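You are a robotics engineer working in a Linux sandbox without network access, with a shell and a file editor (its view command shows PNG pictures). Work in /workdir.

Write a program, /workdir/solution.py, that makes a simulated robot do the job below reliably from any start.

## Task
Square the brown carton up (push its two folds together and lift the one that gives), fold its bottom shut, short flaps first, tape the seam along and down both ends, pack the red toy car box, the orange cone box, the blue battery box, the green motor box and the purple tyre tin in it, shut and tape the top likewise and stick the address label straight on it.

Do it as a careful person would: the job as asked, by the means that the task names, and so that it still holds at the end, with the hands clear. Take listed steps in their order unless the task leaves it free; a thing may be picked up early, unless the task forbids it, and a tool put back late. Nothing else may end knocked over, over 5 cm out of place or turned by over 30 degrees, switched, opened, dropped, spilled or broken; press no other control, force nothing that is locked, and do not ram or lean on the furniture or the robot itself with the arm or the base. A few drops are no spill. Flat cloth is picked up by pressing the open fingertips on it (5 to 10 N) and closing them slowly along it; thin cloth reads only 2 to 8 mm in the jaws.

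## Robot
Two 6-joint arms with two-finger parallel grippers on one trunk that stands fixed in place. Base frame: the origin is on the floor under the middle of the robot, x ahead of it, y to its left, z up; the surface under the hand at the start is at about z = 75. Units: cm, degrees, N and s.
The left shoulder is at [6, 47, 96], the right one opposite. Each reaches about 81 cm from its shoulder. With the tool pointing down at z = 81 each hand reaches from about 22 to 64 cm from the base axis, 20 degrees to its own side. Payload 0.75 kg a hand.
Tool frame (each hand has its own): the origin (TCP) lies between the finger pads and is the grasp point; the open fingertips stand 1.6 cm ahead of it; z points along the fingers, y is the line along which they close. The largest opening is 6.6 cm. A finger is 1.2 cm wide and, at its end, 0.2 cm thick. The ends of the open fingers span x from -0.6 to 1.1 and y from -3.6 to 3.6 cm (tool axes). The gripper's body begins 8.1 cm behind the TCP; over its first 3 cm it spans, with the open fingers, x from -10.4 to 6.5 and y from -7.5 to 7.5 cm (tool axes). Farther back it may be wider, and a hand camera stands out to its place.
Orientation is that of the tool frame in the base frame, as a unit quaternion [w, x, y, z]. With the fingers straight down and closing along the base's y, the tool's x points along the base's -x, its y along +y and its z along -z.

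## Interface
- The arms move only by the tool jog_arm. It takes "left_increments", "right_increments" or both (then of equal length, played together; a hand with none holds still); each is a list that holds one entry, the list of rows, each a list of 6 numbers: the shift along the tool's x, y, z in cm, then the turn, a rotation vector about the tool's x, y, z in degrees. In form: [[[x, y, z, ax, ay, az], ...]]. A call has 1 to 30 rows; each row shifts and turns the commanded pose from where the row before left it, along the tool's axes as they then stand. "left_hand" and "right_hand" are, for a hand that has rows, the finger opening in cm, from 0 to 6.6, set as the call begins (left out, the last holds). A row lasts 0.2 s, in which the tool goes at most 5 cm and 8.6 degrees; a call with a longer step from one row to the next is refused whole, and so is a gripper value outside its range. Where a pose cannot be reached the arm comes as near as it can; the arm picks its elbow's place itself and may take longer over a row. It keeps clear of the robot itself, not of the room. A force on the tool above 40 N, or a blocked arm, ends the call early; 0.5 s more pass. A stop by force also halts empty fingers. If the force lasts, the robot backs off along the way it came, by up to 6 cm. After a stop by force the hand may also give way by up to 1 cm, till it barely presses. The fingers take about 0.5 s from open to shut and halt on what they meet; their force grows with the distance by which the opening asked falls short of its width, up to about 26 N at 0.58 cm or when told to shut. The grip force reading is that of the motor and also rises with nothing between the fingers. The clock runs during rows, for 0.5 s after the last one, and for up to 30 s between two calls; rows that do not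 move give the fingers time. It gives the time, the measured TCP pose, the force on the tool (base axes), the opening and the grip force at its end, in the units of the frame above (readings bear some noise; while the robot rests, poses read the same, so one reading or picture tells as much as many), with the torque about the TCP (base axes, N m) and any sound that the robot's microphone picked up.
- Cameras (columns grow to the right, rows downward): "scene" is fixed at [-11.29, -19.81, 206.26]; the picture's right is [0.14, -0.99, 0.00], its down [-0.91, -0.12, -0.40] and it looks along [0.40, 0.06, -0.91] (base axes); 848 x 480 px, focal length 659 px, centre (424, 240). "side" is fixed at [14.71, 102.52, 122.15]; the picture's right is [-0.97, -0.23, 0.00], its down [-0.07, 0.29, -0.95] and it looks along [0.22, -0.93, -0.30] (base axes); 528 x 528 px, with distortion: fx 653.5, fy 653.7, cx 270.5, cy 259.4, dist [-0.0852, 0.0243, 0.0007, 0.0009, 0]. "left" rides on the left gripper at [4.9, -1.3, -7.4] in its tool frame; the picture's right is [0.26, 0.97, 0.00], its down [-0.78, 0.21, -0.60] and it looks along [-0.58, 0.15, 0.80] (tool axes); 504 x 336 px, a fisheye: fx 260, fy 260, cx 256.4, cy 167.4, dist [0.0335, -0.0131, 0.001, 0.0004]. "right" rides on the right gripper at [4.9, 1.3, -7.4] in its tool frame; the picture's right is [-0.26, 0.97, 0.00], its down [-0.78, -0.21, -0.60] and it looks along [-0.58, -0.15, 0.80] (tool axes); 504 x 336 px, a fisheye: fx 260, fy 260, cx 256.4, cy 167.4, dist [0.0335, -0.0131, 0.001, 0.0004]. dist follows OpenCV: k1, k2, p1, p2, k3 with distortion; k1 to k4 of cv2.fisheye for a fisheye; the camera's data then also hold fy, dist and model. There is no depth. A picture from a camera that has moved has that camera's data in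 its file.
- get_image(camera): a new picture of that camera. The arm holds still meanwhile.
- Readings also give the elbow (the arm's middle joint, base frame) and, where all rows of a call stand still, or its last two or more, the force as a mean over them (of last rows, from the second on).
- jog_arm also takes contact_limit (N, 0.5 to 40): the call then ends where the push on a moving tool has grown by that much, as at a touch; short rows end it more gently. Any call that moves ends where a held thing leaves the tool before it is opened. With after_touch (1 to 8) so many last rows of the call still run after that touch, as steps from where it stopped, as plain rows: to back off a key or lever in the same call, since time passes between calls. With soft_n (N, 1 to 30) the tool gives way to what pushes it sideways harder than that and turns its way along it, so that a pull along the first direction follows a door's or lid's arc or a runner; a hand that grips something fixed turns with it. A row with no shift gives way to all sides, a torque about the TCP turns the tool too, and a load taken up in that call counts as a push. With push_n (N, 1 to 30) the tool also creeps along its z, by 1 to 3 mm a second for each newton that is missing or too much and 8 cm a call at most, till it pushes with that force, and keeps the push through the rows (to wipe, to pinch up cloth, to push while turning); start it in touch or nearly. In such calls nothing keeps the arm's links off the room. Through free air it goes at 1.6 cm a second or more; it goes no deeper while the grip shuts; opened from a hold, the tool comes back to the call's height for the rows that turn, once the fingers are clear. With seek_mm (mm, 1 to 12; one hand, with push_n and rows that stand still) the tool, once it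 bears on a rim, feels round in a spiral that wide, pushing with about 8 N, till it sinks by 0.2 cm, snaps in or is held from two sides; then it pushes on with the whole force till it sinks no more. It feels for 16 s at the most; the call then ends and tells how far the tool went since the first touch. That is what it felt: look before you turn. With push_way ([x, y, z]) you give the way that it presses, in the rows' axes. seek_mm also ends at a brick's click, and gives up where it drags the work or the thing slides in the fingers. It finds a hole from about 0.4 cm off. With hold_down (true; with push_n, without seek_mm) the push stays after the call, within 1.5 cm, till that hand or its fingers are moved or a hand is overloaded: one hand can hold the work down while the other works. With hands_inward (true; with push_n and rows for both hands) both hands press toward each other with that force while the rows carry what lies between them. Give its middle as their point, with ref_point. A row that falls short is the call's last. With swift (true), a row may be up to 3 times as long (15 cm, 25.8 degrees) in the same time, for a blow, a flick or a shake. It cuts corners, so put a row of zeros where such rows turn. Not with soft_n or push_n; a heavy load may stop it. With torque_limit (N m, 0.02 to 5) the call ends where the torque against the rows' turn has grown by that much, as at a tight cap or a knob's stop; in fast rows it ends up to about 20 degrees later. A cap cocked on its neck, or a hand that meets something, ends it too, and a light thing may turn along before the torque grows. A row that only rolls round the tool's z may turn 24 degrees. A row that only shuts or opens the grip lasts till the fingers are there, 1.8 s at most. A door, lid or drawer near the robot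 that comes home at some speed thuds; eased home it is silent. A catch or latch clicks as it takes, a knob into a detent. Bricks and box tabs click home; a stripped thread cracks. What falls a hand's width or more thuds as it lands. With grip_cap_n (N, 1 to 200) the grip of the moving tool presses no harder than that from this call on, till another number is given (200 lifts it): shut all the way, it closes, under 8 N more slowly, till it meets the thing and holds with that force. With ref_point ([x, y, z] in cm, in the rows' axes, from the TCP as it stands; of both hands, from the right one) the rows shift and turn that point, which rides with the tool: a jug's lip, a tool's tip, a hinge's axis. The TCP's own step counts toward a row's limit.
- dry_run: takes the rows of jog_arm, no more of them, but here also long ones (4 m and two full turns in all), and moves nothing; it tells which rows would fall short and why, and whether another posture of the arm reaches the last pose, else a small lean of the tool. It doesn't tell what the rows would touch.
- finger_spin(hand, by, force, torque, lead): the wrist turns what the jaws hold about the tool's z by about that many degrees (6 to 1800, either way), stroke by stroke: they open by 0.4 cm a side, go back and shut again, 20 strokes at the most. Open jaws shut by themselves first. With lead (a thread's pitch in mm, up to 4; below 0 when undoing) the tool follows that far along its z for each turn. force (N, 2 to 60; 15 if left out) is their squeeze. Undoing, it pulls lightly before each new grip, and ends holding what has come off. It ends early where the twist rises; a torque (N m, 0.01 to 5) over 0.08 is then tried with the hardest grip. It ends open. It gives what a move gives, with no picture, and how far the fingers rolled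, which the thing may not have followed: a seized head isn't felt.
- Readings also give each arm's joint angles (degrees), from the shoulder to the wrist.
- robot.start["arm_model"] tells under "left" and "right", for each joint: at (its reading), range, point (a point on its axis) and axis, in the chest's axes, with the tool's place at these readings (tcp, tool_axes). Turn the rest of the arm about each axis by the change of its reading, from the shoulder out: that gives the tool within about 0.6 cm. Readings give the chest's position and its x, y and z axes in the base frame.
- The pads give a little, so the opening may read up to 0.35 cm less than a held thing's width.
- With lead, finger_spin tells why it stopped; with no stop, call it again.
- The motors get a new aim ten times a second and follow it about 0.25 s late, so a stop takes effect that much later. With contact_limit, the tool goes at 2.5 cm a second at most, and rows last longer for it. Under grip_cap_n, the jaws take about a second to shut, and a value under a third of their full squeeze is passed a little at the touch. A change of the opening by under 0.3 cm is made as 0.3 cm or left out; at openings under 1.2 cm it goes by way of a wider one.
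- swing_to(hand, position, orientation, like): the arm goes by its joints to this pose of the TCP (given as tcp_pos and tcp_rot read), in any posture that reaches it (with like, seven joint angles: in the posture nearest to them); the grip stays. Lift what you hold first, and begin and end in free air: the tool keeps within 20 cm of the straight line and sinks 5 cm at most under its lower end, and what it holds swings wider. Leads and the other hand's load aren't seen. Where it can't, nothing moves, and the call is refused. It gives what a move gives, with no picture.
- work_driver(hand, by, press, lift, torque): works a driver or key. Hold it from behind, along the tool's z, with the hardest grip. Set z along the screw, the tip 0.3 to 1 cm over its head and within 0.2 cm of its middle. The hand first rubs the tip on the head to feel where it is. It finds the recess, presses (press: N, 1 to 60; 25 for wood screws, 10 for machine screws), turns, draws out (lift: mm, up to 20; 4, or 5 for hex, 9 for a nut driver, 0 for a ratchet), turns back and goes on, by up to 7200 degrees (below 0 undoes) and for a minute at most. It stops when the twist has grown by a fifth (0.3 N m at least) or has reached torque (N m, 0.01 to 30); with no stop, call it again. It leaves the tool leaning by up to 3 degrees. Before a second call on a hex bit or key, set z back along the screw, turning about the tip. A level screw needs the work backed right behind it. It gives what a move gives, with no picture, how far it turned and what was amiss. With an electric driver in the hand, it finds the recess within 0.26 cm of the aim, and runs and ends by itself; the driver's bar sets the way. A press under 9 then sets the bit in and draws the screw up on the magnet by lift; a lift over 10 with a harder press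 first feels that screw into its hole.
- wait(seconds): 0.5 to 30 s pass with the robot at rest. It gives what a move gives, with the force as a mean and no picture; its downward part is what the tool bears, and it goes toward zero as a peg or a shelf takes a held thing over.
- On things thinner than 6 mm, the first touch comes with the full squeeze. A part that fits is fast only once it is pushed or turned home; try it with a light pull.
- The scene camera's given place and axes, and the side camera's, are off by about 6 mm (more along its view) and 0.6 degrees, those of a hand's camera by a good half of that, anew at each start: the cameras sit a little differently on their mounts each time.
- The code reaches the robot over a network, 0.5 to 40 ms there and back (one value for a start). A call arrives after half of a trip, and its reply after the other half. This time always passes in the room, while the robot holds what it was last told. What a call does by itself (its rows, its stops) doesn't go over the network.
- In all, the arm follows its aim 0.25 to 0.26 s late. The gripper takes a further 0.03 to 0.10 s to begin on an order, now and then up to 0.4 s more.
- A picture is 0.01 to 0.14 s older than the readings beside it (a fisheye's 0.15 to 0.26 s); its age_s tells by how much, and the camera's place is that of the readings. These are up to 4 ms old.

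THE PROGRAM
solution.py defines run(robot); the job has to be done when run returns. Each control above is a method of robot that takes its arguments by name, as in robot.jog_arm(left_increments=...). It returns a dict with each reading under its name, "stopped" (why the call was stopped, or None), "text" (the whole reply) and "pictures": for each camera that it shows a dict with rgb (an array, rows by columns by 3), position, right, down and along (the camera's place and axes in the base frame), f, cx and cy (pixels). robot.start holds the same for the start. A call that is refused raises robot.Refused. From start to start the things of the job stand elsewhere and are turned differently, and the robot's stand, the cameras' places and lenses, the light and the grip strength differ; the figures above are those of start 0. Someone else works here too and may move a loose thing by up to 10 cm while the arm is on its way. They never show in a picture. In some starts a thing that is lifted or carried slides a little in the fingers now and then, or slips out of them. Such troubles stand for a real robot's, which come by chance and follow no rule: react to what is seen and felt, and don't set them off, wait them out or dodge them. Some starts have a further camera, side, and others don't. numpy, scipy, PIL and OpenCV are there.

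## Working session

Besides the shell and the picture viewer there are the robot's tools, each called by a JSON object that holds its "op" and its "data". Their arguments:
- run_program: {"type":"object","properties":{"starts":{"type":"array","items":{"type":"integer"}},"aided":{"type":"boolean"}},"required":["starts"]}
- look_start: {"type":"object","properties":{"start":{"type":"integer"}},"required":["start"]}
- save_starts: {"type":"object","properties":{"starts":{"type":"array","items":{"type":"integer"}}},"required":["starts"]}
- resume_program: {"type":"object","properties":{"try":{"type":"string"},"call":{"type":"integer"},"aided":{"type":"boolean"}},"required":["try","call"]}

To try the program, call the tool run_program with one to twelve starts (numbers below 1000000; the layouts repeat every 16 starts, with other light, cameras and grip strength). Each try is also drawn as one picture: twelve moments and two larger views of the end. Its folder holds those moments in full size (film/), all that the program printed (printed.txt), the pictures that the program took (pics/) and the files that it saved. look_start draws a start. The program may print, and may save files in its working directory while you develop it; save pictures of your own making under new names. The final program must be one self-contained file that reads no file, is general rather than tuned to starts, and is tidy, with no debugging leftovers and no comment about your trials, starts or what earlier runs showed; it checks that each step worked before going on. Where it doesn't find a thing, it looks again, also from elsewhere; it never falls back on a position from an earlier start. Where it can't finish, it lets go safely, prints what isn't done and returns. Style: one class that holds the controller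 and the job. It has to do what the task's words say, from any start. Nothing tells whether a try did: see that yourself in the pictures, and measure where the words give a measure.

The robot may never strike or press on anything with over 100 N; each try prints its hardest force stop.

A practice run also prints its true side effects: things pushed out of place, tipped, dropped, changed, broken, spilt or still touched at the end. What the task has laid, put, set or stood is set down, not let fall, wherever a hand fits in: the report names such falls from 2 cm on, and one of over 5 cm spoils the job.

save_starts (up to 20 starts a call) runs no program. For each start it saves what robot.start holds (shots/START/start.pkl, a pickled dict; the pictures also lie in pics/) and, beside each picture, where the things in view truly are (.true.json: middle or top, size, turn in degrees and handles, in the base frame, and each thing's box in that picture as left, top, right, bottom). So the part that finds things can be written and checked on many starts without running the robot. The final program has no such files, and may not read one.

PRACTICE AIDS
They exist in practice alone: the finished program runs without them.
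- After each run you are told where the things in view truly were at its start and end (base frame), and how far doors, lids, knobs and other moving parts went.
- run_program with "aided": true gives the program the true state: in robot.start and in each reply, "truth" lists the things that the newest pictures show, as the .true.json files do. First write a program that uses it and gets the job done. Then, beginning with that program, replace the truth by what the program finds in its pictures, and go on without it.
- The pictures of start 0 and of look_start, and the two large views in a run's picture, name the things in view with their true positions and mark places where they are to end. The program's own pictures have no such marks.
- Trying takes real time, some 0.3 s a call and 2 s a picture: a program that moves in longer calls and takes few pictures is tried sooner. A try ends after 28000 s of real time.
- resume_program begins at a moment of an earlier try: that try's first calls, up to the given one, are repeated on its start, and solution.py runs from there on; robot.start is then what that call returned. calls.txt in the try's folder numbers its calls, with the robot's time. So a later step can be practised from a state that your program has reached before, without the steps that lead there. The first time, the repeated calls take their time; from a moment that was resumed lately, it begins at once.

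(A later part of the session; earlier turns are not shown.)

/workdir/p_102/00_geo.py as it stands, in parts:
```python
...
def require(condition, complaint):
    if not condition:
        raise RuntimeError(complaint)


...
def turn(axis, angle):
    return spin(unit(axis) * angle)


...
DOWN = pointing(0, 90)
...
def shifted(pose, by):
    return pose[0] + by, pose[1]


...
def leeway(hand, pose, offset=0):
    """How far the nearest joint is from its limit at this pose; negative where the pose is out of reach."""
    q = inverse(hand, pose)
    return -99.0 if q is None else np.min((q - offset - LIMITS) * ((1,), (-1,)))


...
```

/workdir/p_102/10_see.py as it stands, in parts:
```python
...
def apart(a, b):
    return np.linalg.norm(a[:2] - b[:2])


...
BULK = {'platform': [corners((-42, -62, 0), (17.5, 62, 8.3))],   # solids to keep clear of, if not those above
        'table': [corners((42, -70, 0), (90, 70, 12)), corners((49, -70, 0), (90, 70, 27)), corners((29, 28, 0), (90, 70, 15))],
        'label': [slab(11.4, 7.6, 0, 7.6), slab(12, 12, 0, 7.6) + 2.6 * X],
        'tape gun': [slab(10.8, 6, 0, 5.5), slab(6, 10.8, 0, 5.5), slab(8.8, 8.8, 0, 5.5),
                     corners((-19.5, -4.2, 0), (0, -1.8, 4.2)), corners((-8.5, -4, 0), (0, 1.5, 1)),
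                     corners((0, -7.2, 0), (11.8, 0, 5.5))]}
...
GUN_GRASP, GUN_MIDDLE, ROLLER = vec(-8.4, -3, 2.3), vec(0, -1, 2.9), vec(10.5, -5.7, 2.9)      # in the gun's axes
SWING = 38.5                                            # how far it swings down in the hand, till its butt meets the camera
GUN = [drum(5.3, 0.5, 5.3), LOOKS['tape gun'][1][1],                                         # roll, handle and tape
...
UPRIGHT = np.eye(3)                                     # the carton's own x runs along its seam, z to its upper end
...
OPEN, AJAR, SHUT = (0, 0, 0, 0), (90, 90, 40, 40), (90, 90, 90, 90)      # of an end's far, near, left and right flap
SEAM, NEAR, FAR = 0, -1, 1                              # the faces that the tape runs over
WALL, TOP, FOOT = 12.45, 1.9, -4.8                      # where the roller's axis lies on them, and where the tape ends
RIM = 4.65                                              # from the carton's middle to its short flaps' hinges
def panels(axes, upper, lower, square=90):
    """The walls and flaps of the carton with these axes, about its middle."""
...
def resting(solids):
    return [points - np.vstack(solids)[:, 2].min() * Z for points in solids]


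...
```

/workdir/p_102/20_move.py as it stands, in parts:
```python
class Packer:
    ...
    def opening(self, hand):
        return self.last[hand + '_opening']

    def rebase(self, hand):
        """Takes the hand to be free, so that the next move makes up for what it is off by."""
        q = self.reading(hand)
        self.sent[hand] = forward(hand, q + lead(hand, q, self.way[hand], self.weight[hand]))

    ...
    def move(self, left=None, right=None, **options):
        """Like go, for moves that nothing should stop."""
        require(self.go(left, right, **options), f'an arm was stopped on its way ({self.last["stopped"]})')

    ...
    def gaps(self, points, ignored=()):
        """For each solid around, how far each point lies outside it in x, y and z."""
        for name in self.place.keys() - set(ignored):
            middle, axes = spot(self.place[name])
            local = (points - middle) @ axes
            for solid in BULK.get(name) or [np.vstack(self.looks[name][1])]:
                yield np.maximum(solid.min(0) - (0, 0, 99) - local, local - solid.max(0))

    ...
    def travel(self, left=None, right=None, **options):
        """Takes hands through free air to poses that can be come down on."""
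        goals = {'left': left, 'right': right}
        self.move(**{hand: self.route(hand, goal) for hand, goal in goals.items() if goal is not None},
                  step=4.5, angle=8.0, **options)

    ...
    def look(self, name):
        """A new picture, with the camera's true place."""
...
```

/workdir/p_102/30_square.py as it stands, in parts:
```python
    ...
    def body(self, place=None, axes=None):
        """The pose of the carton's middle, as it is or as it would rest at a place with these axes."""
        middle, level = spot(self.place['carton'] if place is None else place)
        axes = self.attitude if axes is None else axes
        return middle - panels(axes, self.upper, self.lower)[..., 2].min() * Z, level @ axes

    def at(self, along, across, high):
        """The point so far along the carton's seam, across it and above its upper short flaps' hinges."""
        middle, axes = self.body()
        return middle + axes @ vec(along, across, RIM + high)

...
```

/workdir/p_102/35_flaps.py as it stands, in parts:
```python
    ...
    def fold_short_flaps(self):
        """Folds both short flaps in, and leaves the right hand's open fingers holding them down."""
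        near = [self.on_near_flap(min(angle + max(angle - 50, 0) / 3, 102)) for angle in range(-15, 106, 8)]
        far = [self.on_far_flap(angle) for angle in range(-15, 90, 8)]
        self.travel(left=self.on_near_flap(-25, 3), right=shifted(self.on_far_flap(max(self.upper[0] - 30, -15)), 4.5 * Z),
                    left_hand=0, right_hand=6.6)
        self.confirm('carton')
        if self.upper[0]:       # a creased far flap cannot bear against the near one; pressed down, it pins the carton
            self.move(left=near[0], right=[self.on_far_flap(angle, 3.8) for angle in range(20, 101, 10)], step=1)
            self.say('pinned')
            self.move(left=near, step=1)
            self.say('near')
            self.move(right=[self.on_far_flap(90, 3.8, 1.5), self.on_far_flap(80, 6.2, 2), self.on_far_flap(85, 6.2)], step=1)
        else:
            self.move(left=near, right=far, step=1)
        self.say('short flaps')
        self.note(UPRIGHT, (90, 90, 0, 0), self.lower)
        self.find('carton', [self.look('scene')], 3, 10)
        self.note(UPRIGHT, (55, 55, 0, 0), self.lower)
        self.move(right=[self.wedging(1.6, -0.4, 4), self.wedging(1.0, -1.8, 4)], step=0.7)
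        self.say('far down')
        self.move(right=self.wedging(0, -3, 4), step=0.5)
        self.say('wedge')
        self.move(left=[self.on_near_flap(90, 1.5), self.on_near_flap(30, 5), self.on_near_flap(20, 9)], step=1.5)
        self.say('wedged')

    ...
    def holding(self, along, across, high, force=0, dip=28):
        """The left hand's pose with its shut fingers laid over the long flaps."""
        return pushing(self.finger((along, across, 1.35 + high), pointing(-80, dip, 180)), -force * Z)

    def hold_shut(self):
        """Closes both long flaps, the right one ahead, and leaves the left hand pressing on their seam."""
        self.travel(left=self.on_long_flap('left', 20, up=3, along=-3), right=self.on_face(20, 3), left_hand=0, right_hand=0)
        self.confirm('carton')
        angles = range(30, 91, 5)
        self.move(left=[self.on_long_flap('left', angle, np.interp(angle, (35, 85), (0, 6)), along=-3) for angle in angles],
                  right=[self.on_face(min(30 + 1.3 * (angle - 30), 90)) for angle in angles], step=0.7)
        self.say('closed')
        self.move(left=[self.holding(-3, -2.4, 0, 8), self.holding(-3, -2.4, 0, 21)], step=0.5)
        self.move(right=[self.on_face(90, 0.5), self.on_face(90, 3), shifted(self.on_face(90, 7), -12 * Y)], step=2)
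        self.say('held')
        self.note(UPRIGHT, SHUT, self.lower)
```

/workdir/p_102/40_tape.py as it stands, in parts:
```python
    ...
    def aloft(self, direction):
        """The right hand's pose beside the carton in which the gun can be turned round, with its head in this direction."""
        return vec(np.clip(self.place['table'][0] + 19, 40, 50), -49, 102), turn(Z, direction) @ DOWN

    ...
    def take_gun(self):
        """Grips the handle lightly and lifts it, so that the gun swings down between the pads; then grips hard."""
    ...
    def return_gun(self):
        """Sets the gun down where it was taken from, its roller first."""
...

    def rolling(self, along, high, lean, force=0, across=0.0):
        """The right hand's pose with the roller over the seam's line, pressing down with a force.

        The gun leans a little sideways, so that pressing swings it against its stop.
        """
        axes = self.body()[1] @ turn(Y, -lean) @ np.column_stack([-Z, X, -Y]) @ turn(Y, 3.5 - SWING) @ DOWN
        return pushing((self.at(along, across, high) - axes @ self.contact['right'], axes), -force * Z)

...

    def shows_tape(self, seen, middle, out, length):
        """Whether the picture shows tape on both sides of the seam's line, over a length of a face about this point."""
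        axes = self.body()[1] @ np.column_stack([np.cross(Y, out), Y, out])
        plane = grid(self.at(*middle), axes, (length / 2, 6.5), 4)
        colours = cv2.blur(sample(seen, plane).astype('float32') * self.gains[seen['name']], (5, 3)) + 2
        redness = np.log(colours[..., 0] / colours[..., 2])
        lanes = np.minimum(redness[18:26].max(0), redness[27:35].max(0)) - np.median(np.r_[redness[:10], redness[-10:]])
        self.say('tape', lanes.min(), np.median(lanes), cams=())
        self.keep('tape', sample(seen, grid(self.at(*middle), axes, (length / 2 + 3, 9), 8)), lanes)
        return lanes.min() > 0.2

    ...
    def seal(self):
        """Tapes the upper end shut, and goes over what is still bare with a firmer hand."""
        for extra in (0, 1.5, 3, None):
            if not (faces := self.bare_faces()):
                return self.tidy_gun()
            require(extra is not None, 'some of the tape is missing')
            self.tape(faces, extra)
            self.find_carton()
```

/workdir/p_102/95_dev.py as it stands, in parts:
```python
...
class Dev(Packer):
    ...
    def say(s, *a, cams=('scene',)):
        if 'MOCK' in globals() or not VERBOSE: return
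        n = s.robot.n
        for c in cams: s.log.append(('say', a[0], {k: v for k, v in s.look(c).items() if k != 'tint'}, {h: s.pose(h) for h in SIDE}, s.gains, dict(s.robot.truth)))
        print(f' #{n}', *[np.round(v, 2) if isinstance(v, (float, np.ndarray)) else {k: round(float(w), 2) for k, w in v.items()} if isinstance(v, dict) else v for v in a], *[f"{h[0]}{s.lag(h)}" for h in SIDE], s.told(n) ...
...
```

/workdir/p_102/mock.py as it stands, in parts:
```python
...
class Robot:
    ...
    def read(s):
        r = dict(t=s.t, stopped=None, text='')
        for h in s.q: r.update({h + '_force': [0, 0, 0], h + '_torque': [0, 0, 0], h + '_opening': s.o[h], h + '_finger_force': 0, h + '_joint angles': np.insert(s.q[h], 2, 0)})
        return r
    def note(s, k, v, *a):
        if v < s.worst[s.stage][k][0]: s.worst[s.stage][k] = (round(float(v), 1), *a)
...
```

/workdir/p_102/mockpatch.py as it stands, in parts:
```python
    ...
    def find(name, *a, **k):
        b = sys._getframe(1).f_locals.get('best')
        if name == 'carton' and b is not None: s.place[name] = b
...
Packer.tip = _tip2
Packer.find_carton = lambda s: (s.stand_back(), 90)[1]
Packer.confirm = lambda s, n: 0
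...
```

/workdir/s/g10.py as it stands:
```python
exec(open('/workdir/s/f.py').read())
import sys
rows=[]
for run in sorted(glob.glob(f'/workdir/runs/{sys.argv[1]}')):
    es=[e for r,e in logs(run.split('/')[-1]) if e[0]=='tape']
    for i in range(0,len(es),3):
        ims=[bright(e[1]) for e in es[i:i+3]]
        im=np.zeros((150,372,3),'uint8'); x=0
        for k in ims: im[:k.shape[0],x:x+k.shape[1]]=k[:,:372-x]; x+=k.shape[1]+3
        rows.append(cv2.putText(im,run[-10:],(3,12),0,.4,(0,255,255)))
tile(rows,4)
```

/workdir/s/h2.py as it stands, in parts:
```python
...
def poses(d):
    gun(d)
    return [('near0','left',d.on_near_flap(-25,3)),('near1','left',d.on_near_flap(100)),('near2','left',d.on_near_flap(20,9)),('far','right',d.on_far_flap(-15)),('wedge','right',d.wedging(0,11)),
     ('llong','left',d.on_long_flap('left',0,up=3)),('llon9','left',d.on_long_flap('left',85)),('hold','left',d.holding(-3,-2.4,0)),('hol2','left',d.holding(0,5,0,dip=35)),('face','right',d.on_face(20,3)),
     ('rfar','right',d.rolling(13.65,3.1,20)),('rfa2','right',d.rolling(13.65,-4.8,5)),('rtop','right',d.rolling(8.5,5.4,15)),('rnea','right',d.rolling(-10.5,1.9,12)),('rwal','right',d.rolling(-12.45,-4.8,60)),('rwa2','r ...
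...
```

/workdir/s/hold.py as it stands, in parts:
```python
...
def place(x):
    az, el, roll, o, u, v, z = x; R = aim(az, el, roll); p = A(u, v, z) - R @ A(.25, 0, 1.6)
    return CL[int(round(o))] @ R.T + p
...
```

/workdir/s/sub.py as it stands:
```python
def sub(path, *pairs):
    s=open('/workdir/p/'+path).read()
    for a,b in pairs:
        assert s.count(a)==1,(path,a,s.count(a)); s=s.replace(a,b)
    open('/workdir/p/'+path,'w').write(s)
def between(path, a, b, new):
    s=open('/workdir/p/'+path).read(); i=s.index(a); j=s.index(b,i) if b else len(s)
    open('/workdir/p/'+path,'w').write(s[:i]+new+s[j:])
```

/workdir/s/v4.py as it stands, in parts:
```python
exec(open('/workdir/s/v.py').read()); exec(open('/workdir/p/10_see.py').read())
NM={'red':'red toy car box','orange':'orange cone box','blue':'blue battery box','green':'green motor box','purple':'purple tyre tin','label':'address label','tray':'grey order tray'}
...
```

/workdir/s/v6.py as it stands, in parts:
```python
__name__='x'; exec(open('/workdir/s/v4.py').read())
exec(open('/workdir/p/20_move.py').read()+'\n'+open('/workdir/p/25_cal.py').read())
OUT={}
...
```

{"op": "resume_program", "data": {"try": "102_start5", "call": 146, "aided": true}}

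```text
start 5: the program ran to its end; ended at 458 s after 87 calls; force stops 0; side effects: none; picture: runs/103_start5/film.png
truly, at the start (base frame, cm): brown carton middle [46.0, -13.6, 75.2], turned -85.0 degrees; red toy car box middle [37.7, 19.3, 77.2], turned -90.0 degrees; brown carton inside top [41.5, -14.0, 82.8], turned -85.0 degrees; orange cone box middle [45.1, 19.7, 77.0], turned -90.0 degrees; blue battery box middle [52.0, 16.5, 77.2], turned -90.0 degrees; green motor box middle [46.1, 8.5, 76.9], turned -90.0 degrees; purple tyre tin middle [38.1, 8.1, 77.2], turned -90.0 degrees; address label middle [62.8, 7.4, 82.5], turned -91.0 degrees; grey order tray middle [44.5, 14.5, 75.6], turned -90.0 degrees; brown carton left bottom flap middle [37.2, -10.9, 75.8], turned to 0.0 degrees (shut 90.0, open 0.0); brown carton front bottom flap middle [37.1, -14.4, 75.2], turned to 0.0 degrees (shut 90.0, open 0.0); brown carton left wall middle [45.7, -10.1, 75.8], turned to 2.0 degrees (shut 90.0, open 0.0); brown carton back bottom flap middle [38.5, -29.3, 76.1], turned to 0.0 degrees (shut 90.0, open 0.0); label feeder middle [65.4, 7.3, 78.7], turned -91.0 degrees; brown carton right bottom flap middle [39.2, -32.8, 75.4], turned to -0.0 degrees (shut 90.0, open 0.0); brown carton back wall middle [47.3, -28.5, 76.1], turned to 178.0 degrees (shut 90.0, open 0.0)
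truly, at the end (base frame, cm): brown carton middle [44.4, -4.4, 87.6], turned 164.0 degrees; red toy car box middle [37.7, 19.3, 77.2], turned -90.0 degrees; brown carton inside top [42.3, -11.8, 92.1], turned 164.0 degrees; orange cone box middle [45.1, 19.7, 77.0], turned -90.0 degrees; blue battery box middle [52.0, 16.5, 77.2], turned -90.0 degrees; green motor box middle [46.1, 8.5, 76.9], turned -90.0 degrees; purple tyre tin middle [38.1, 8.1, 77.2], turned -90.0 degrees; address label middle [62.8, 7.4, 82.5], turned -91.0 degrees; brown carton right wall middle [31.4, -8.8, 87.6], turned to 89.1 degrees (shut 90.0, open 0.0); brown carton right bottom flap middle [35.1, -9.8, 92.3], turned to 90.0 degrees (shut 90.0, open 0.0); brown carton right top flap middle [31.4, -8.8, 79.2], turned to -0.0 degrees (shut 90.0, open 0.0); brown carton back bottom flap middle [41.0, -15.5, 92.7], turned to 89.5 degrees (shut 90.0, open 0.0); brown carton back wall middle [40.0, -19.1, 87.6], turned to 90.9 degrees (shut 90.0, open 0.0); brown carton front bottom flap middle [43.3, -8.1, 92.7], turned to 90.3 degrees (shut 90.0, open 0.0); brown carton back top flap middle [40.0, -19.1, 78.8], turned to 1.1 degrees (shut 90.0, open 0.0); brown carton left bottom flap middle [49.3, -13.7, 92.3], turned to 90.0 degrees (shut 90.0, open 0.0)
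truly, parts that move: brown carton left bottom flap turns from 90 (shut) to 0 (open) degrees: 0 at the start, 0 to 111.9 on the way, 90 at the end; brown carton front bottom flap turns from 90 (shut) to 0 (open) degrees: 0 at the start, -10.1 to 90.4 on the way, 90.3 at the end; brown carton left wall turns from 90 (shut) to 0 (open) degrees: 2 at the start, 2 to 91.2 on the way, 89.1 at the end; brown carton back bottom flap turns from 90 (shut) to 0 (open) degrees: 0 at the start, -1.5 to 90.4 on the way, 89.5 at the end; brown carton right bottom flap turns from 90 (shut) to 0 (open) degrees: -0 at the start, -0 to 97.2 on the way, 90 at the end; brown carton back wall turns from 90 (shut) to 0 (open) degrees: 178 at the start, 88.8 to 178 on the way, 90.9 at the end; brown carton left top flap turns from 90 (shut) to 0 (open) degrees: 0 at the start, 0 to 0 on the way, 0 at the end; brown carton front top flap turns from 90 (shut) to 0 (open) degrees: 0 at the start, 0 to 1.5 on the way, 0.5 at the end
.4] lean [17.7  0.1] swing 34.8 off[-0.6 -0.5 -0.8]
 #180   at -4.9 0.27 l[-0.1  0.2 -0.6] r[0.3 0.3 0.9] C[42.5, -3.9, 87.6] 165.0 t90 bb=90 fb=90 lb=90 lw=89 rb=90 rw=89 roller[ 6.6 -0.9  1.9] lean [1.2 0.2] swing 34.1 off[-0.8 -0.6 -1. ]
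    
 #182   pushed 2.1 0.21 2.18 l[-0.1  0.2 -0.6] r[0.  0.1 0.1] C[42.5, -3.9, 87.6] 165.0 t90 bb=90 fb=90 lb=90 lw=89 rb=90 rw=89 roller[-12.3  -1.3   1.1] lean [ 0.4 -1.3] swing 34.1 off[-0.9 -0.5 -1.1]
 #184   off l[-0.1  0.2 -0.6] r[-0.1  0.1  0. ] C[42.5, -3.9, 87.6] 165.0 t90 bb=90 fb=90 lb=90 lw=89 rb=90 rw=89 roller[-12.4  -1.3   5.1] lean [ 0.4 -1.3] swing 33.8 off[-1.  -0.5 -1.1]
 #189   at -15.81 -1.19 l[-0.6  0.1 -0.7] r[ 1.7 -1.  -0.7] C[42.5, -3.9, 87.6] 165.0 t90 bb=90 fb=90 lb=90 lw=89 rb=90 rw=89 roller[13.1 -1.6 -3.2] lean [ 3.9 -0.6] swing 34.5 off[-0.9  4.3 -0.7]
    
 #191   pushed -8.89 -1.63 2.68 l[-0.6  0.1 -0.7] r[ 0.5 -1.3 -1.4] C[42.5, -3.9, 87.6] 165.0 t90 bb=90 fb=90 lb=90 lw=89 rb=90 rw=89 roller[13.  -2.3 -1.8] lean [ 8.  -1.5] swing 33.9 off[-1.1  5.2 -0.8]
 #193   off l[-0.7  0.1 -0.8] r[-2.3  1.   0.8] C[42.5, -3.9, 87.6] 165.0 t90 bb=90 fb=90 lb=90 lw=89 rb=90 rw=89 roller[13.  -2.2 -1.2] lean [ 1.1 -1.9] swing 33.3 off[-1.4  3.9 -0.9]
 #200 near l[-0.7  0.1 -0.7] r[ 0.1 -0.1  0.2] C[42.5, -3.9, 87.6] 165.0 t90 bb=90 fb=90 lb=90 lw=89 rb=90 rw=89 roller[-13.7   1.9  -0.1] lean [74.2  4.9] swing 40.2 off[-0.7  0.6  0.8]
 #202   at -14.91 1.06 l[-0.7  0.1 -0.7] r[-1.6  1.4 -0.7] C[44.3, -4.4, 87.6] 164.0 t90 bb=90 fb=90 lb=90 lw=89 rb=90 rw=89 roller[-10.8   2.1  -1.9] lean [70.   5.5] swing 38.1 off[-1.1 -0.4  0. ]
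    
 #204   pushed -1.03 0.21 2.21 l[-0.7  0.1 -0.7] r[-0.5  0.3 -0.2] C[44.3, -4.4, 87.6] 164.0 t90 bb=90 fb=90 lb=90 lw=89 rb=90 rw=89 roller[-9.4  1.3  3.5] lean [73.   3.1] swing 38.1 off[-1.1 -0.3  0.1]
 #206   off l[-0.7  0.1 -0.7] r[-0.1 -0.1  0.2] C[44.4, -4.4, 87.6] 164.0 t90 bb=90 fb=90 lb=90 lw=89 rb=90 rw=89 roller[-13.4   1.1   3.6] lean [72.4  2.9] swing 37.7 off[-1.3 -0.4 -0. ]
 #214 laid l[-0.1  0.1 -0.2] r[-0.3 -0.1 -0.2] C[44.4, -4.4, 87.6] 164.0 t90 bb=90 fb=90 lb=90 lw=89 rb=90 rw=89 roller[ 32.8 -32.8 -14.6] lean [75.2 14.8] swing 0.2 off[-19.8  -2.8  -2.5]
 #223 square [ 42.1 -11.9 -15.6  88.9] 1234.4534 0.9726249 l[-0.   0.1 -0. ] r[0.  0.3 0.1]  
 #224 tape 0.75 0.81 l[-0.   0.1 -0. ] r[0.  0.3 0.1]  
 #229 tape 0.0 0.35 l[ 0.2  0.2 -0.2] r[0.1 0.  0.3]  
 #233 tape 0.0 0.01 l[ 0.1  0.3 -0.2] r[-0.1  0.1  0.1]  
[1, -1]
== 0 exp #233 t=458
ALL DONE
```

```bash
cd /workdir; cat > s/k <<'E'
#!/bin/bash
# k RUN FROM TO: short log without carton and left lag
s/l "$1" ${2:-1} ${3:-999} 220 | sed -E 's/ C\[[^]]*\] -?[0-9.]+//; s/ l\[[^]]*\]//' | cut -c1-${4:-150}
E
chmod +x s/k; s/k 103 1 14; python s/g10.py '103*'
```

```text
from 102_start5/state_146.pkl
 #150 confirm 0.02 0.11340332 
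 #151 closed r[-0.1 0 -0.5] fb=88 
 #154 held fb=88 
 #165 lifted 2.24 fb=88 roller[34.8 -32.6 -9.8] lean [49.2 10.8] swing 39.0 off[0 -0.1 0.3]
 #172 at -12.0 0.15 r[0.5 0.9 1.2] roller[4.4 -0.2 1.9] lean [16.4 0.9] swing 34.4 off[-0.8 -0.9 -1.]
 
 #174 pushed 3.8 -0.33 2.18 r[0.8 0.3 0.5] roller[12.1 -0.8 1.3] lean [18.5 0.2] swing 34.1 off[-0.8 -0.5 -1.]
 #176 off r[-0.4 -0.4 -1.1] roller[11.8 -1. 4.4] lean [17.7 0.1] swing 34.8 off[-0.6 -0.5 -0.8]
 #180 at -4.9 0.27 r[0.3 0.3 0.9] roller[6.6 -0.9 1.9] lean [1.2 0.2] swing 34.1 off[-0.8 -0.6 -1.]
 
 #182 pushed 2.1 0.21 2.18 roller[-12.3 -1.3 1.1] lean [0.4 -1.3] swing 34.1 off[-0.9 -0.5 -1.1]
 #184 off roller[-12.4 -1.3 5.1] lean [0.4 -1.3] swing 33.8 off[-1. -0.5 -1.1]
 #189 at -15.81 -1.19 r[1.7 -1. -0.7] roller[13.1 -1.6 -3.2] lean [3.9 -0.6] swing 34.5 off[-0.9 4.3 -0.7]
```

View /workdir/v/a.png

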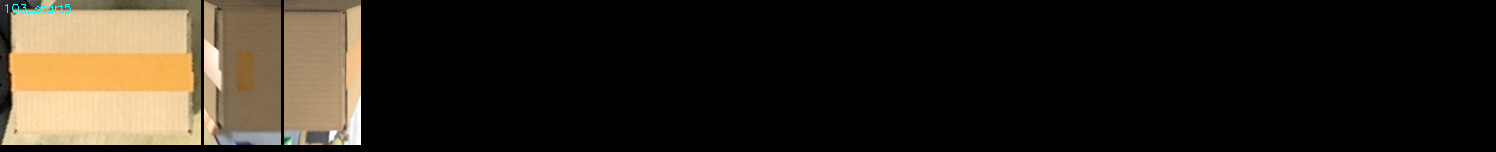

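```bash
cd /workdir; python - <<'E'
exec(open('s/sub.py').read())
between('40_tape.py','    def rolling(self','    def shows_tape','''    def rolling(self, along, high, lean, across=0.0):
        """The right hand's pose with the gun's roller at this point of the carton, and its handle leaning toward the robot."""
        axes = self.body()[1] @ turn(Y, -lean) @ np.column_stack([-Z, X, -Y]) @ turn(Y, -SWING) @ DOWN
        return self.at(along, across, high) - axes @ self.contact['right'], axes

    def hold_down(self, along, across, force):
        """Presses with the left hand on another spot of the upper end."""
        self.move(left=[shifted(self.aim['left'], up * Z) for up in (0, 2)]
                  + [self.holding(along, across, high, push, 33) for high, push in ((2, 0), (0, 0), (0, force))], step=1)

    def roll(self, poses, way, force):
        """Rolls tape on through these poses, pressing along a way of the carton, and takes the gun off."""
        way = self.body()[1] @ way
        push = {'push_n': force, 'push_way': (way @ poses[0][1]).tolist(), 'touching': ['right'], 'step': 0.6}
        self.move(right=poses[0], step=0.7, touching=['right'])
        self.move(right=[poses[0]] * 12, **push)
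        self.say('pressed', self.last['right_torque'][1], self.opening('right'))
        for pose in poses[1:]:
            self.move(right=pose, **push)
            self.say('rolled', self.last['right_torque'][1], self.opening('right'))
        self.aim['right'] = self.pose('right')
        self.rebase('right')
        self.move(right=[shifted(self.aim['right'], up * Z - 3 * way) for up in (0, 2)], step=1)

    def tape_seam(self, aside):
        """Rolls tape over the seam's far part; when that holds the flaps, the left hand makes way for the rest.

        The gun leans so that the push and the roller's drag together do not twist it in the jaws.
        """
        self.move(right=self.rolling(5, TOP + 2, 18, aside))
        self.roll([self.rolling(along, TOP - 0.5, 18, aside) for along in (5, 11.8)], -Z, 3)
        self.hold_down(0, 5, 15)
        self.move(right=self.rolling(7, TOP + 2, 2, aside))
        self.roll([self.rolling(along, TOP - 0.5, 2, aside) for along in (7, -11.6)], -Z, 3)
        self.move(right=[self.rolling(along, TOP + 2.5, 10, -2) for along in (-10, 8)], step=2)
        self.hold_down(1, 0, 21)

    def tape_far_wall(self, aside):
        """Rolls tape down and up the far wall. The hand reaches past it by as much as the gun gives in the jaws."""
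        lean = max(range(0, 21, 4), key=lambda lean: min(leeway('right', self.rolling(WALL + 2, 0, lean)), 12))
        self.move(right=[self.rolling(WALL + 2, TOP + 2, 20), self.rolling(WALL + 2, -1.5, lean, aside)], step=1.5)
        self.roll([self.rolling(WALL - 4.5, high, lean - 12, aside + drift) for high, drift in ((-1.5, 0.3), (-3.3, 0.5), (2.8, 0.9))], -X, 1)

    def tape_near_wall(self, aside):
        """Turns the gun round, and rolls tape down and up the near wall."""
        self.travel(right=self.aloft(-60))
        self.travel(right=self.aloft(130))
        beside = self.rolling(-WALL - 3, TOP + 4, 68, -8)
        self.travel(right=beside)
        self.move(right=[self.rolling(-WALL - 2.5, high, 68, aside) for high in (3, -0.5)], step=1.5)
        self.roll([self.rolling(0.5 - WALL, high, 68, aside + drift) for high, drift in ((-0.5, 0.2), (-2.8, 0.4), (3.3, 1))], X, 1)
        self.move(right=beside)
        self.travel(right=self.aloft(130))

    def tape(self, faces, aside):
        """Tapes these faces while the left hand holds the carton, aiming so far to the left of the seam."""
        if self.upper == SHUT and SEAM not in faces:
            self.travel(left=self.holding(1, 0, 3, dip=33), left_hand=0)
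            self.hold_down(1, 0, 21)
        else:
            self.hold_shut()
        self.take_gun()
        self.travel(right=self.aloft(-60))
        self.find('carton', [self.look('scene')], 4)
        if faces != [NEAR]:
            way_in = [self.rolling(6, TOP + 3.5, 15, across) for across in (-20, -12, 0)]
            self.travel(right=way_in[0])
            self.move(right=way_in)
            if SEAM in faces:
                self.tape_seam(aside)
            if FAR in faces:
                self.tape_far_wall(aside)
            self.move(right=way_in[0], step=2)
        if NEAR in faces:
            self.tape_near_wall(aside)
        self.move(left=[self.holding(1, across, high, dip=33) for across, high in ((0, 0), (3, 4), (6, 9))], step=1)
        self.return_gun()

''')
sub('40_tape.py',("""        for extra in (0, 1.5, 3, None):""","""        for aside in (0, 0.8, -0.8, None):"""),
("require(extra is not None","require(aside is not None"),("self.tape(faces, extra)","self.tape(faces, aside)"),
("goes over what is still bare with a firmer hand","goes over what is still bare with another aim"))
sub('10_see.py',("SWING = 38.5  ","SWING = 37.0  "),
("WALL, TOP, FOOT = 12.45, 1.9, -4.8                      # where the roller's axis lies on them, and where the tape ends","WALL, TOP = 12.6, 1.9                                   # where the roller's axis lies on them"))
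sub('35_flaps.py',("""        self.say('held')
        self.note(UPRIGHT, SHUT, self.lower)""","""        self.say('held')"""),
("""        angles = range(30, 91, 5)
""","""        angles = range(30, 91, 5)
        self.note(UPRIGHT, SHUT, self.lower)
        self.former = UPRIGHT, AJAR, self.lower
"""),
("for angle in range(20, 101, 10)], step=1)","for angle in range(20, 91, 10)], step=1)"),
("""        self.find('carton', [self.look('scene')], 3, 10)
        self.note(UPRIGHT, (55, 55, 0, 0), self.lower)
""","""        before = self.place['carton']
        self.find('carton', [self.look('scene')], 6, 10)
        self.note(UPRIGHT, (55, 55, 0, 0), self.lower)
        require(apart(before, self.place['carton']) < 2.8, 'the carton has slid away from the near flap')
"""))
sub('20_move.py',("""            for solid in BULK.get(name) or [np.vstack(self.looks[name][1])]:
""","""            solids = BULK.get(name) or [np.vstack(self.looks[name][1])]
            if name == 'carton' and self.former:
                solids.append(np.vstack(resting(panels(*self.former))))
            for solid in solids:
"""))
E
sed -n '/def tape(self/,/def shows/p' p/40_tape.py | head -3; sed -i 's/s.stand_back(), 90)/s.stand_back(), 90, setattr(s, "former", None))/' p/mockpatch.py; p/b; N=10 python p/mock.py 2 12 | grep -E "FAIL|ing its|time"
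```

```text
    def tape(self, faces, aside):
        """Tapes these faces while the left hand holds the carton, aiming so far to the left of the seam."""
        if self.upper == SHUT and SEAM not in faces:
12 FAIL taping its bottom 120 the right hand cannot reach [ 56. -12. 114.]
2 FAIL taping its bottom 122 the right hand cannot reach [ 55. -12. 113.]
4 ing its bottom lim=((19.3,l,4,1173),2) arms=((3.1,1341),2) room=((-1.2,r,1217,tabl),2) speed=((-10.7,l,1168),2)
time 267
```

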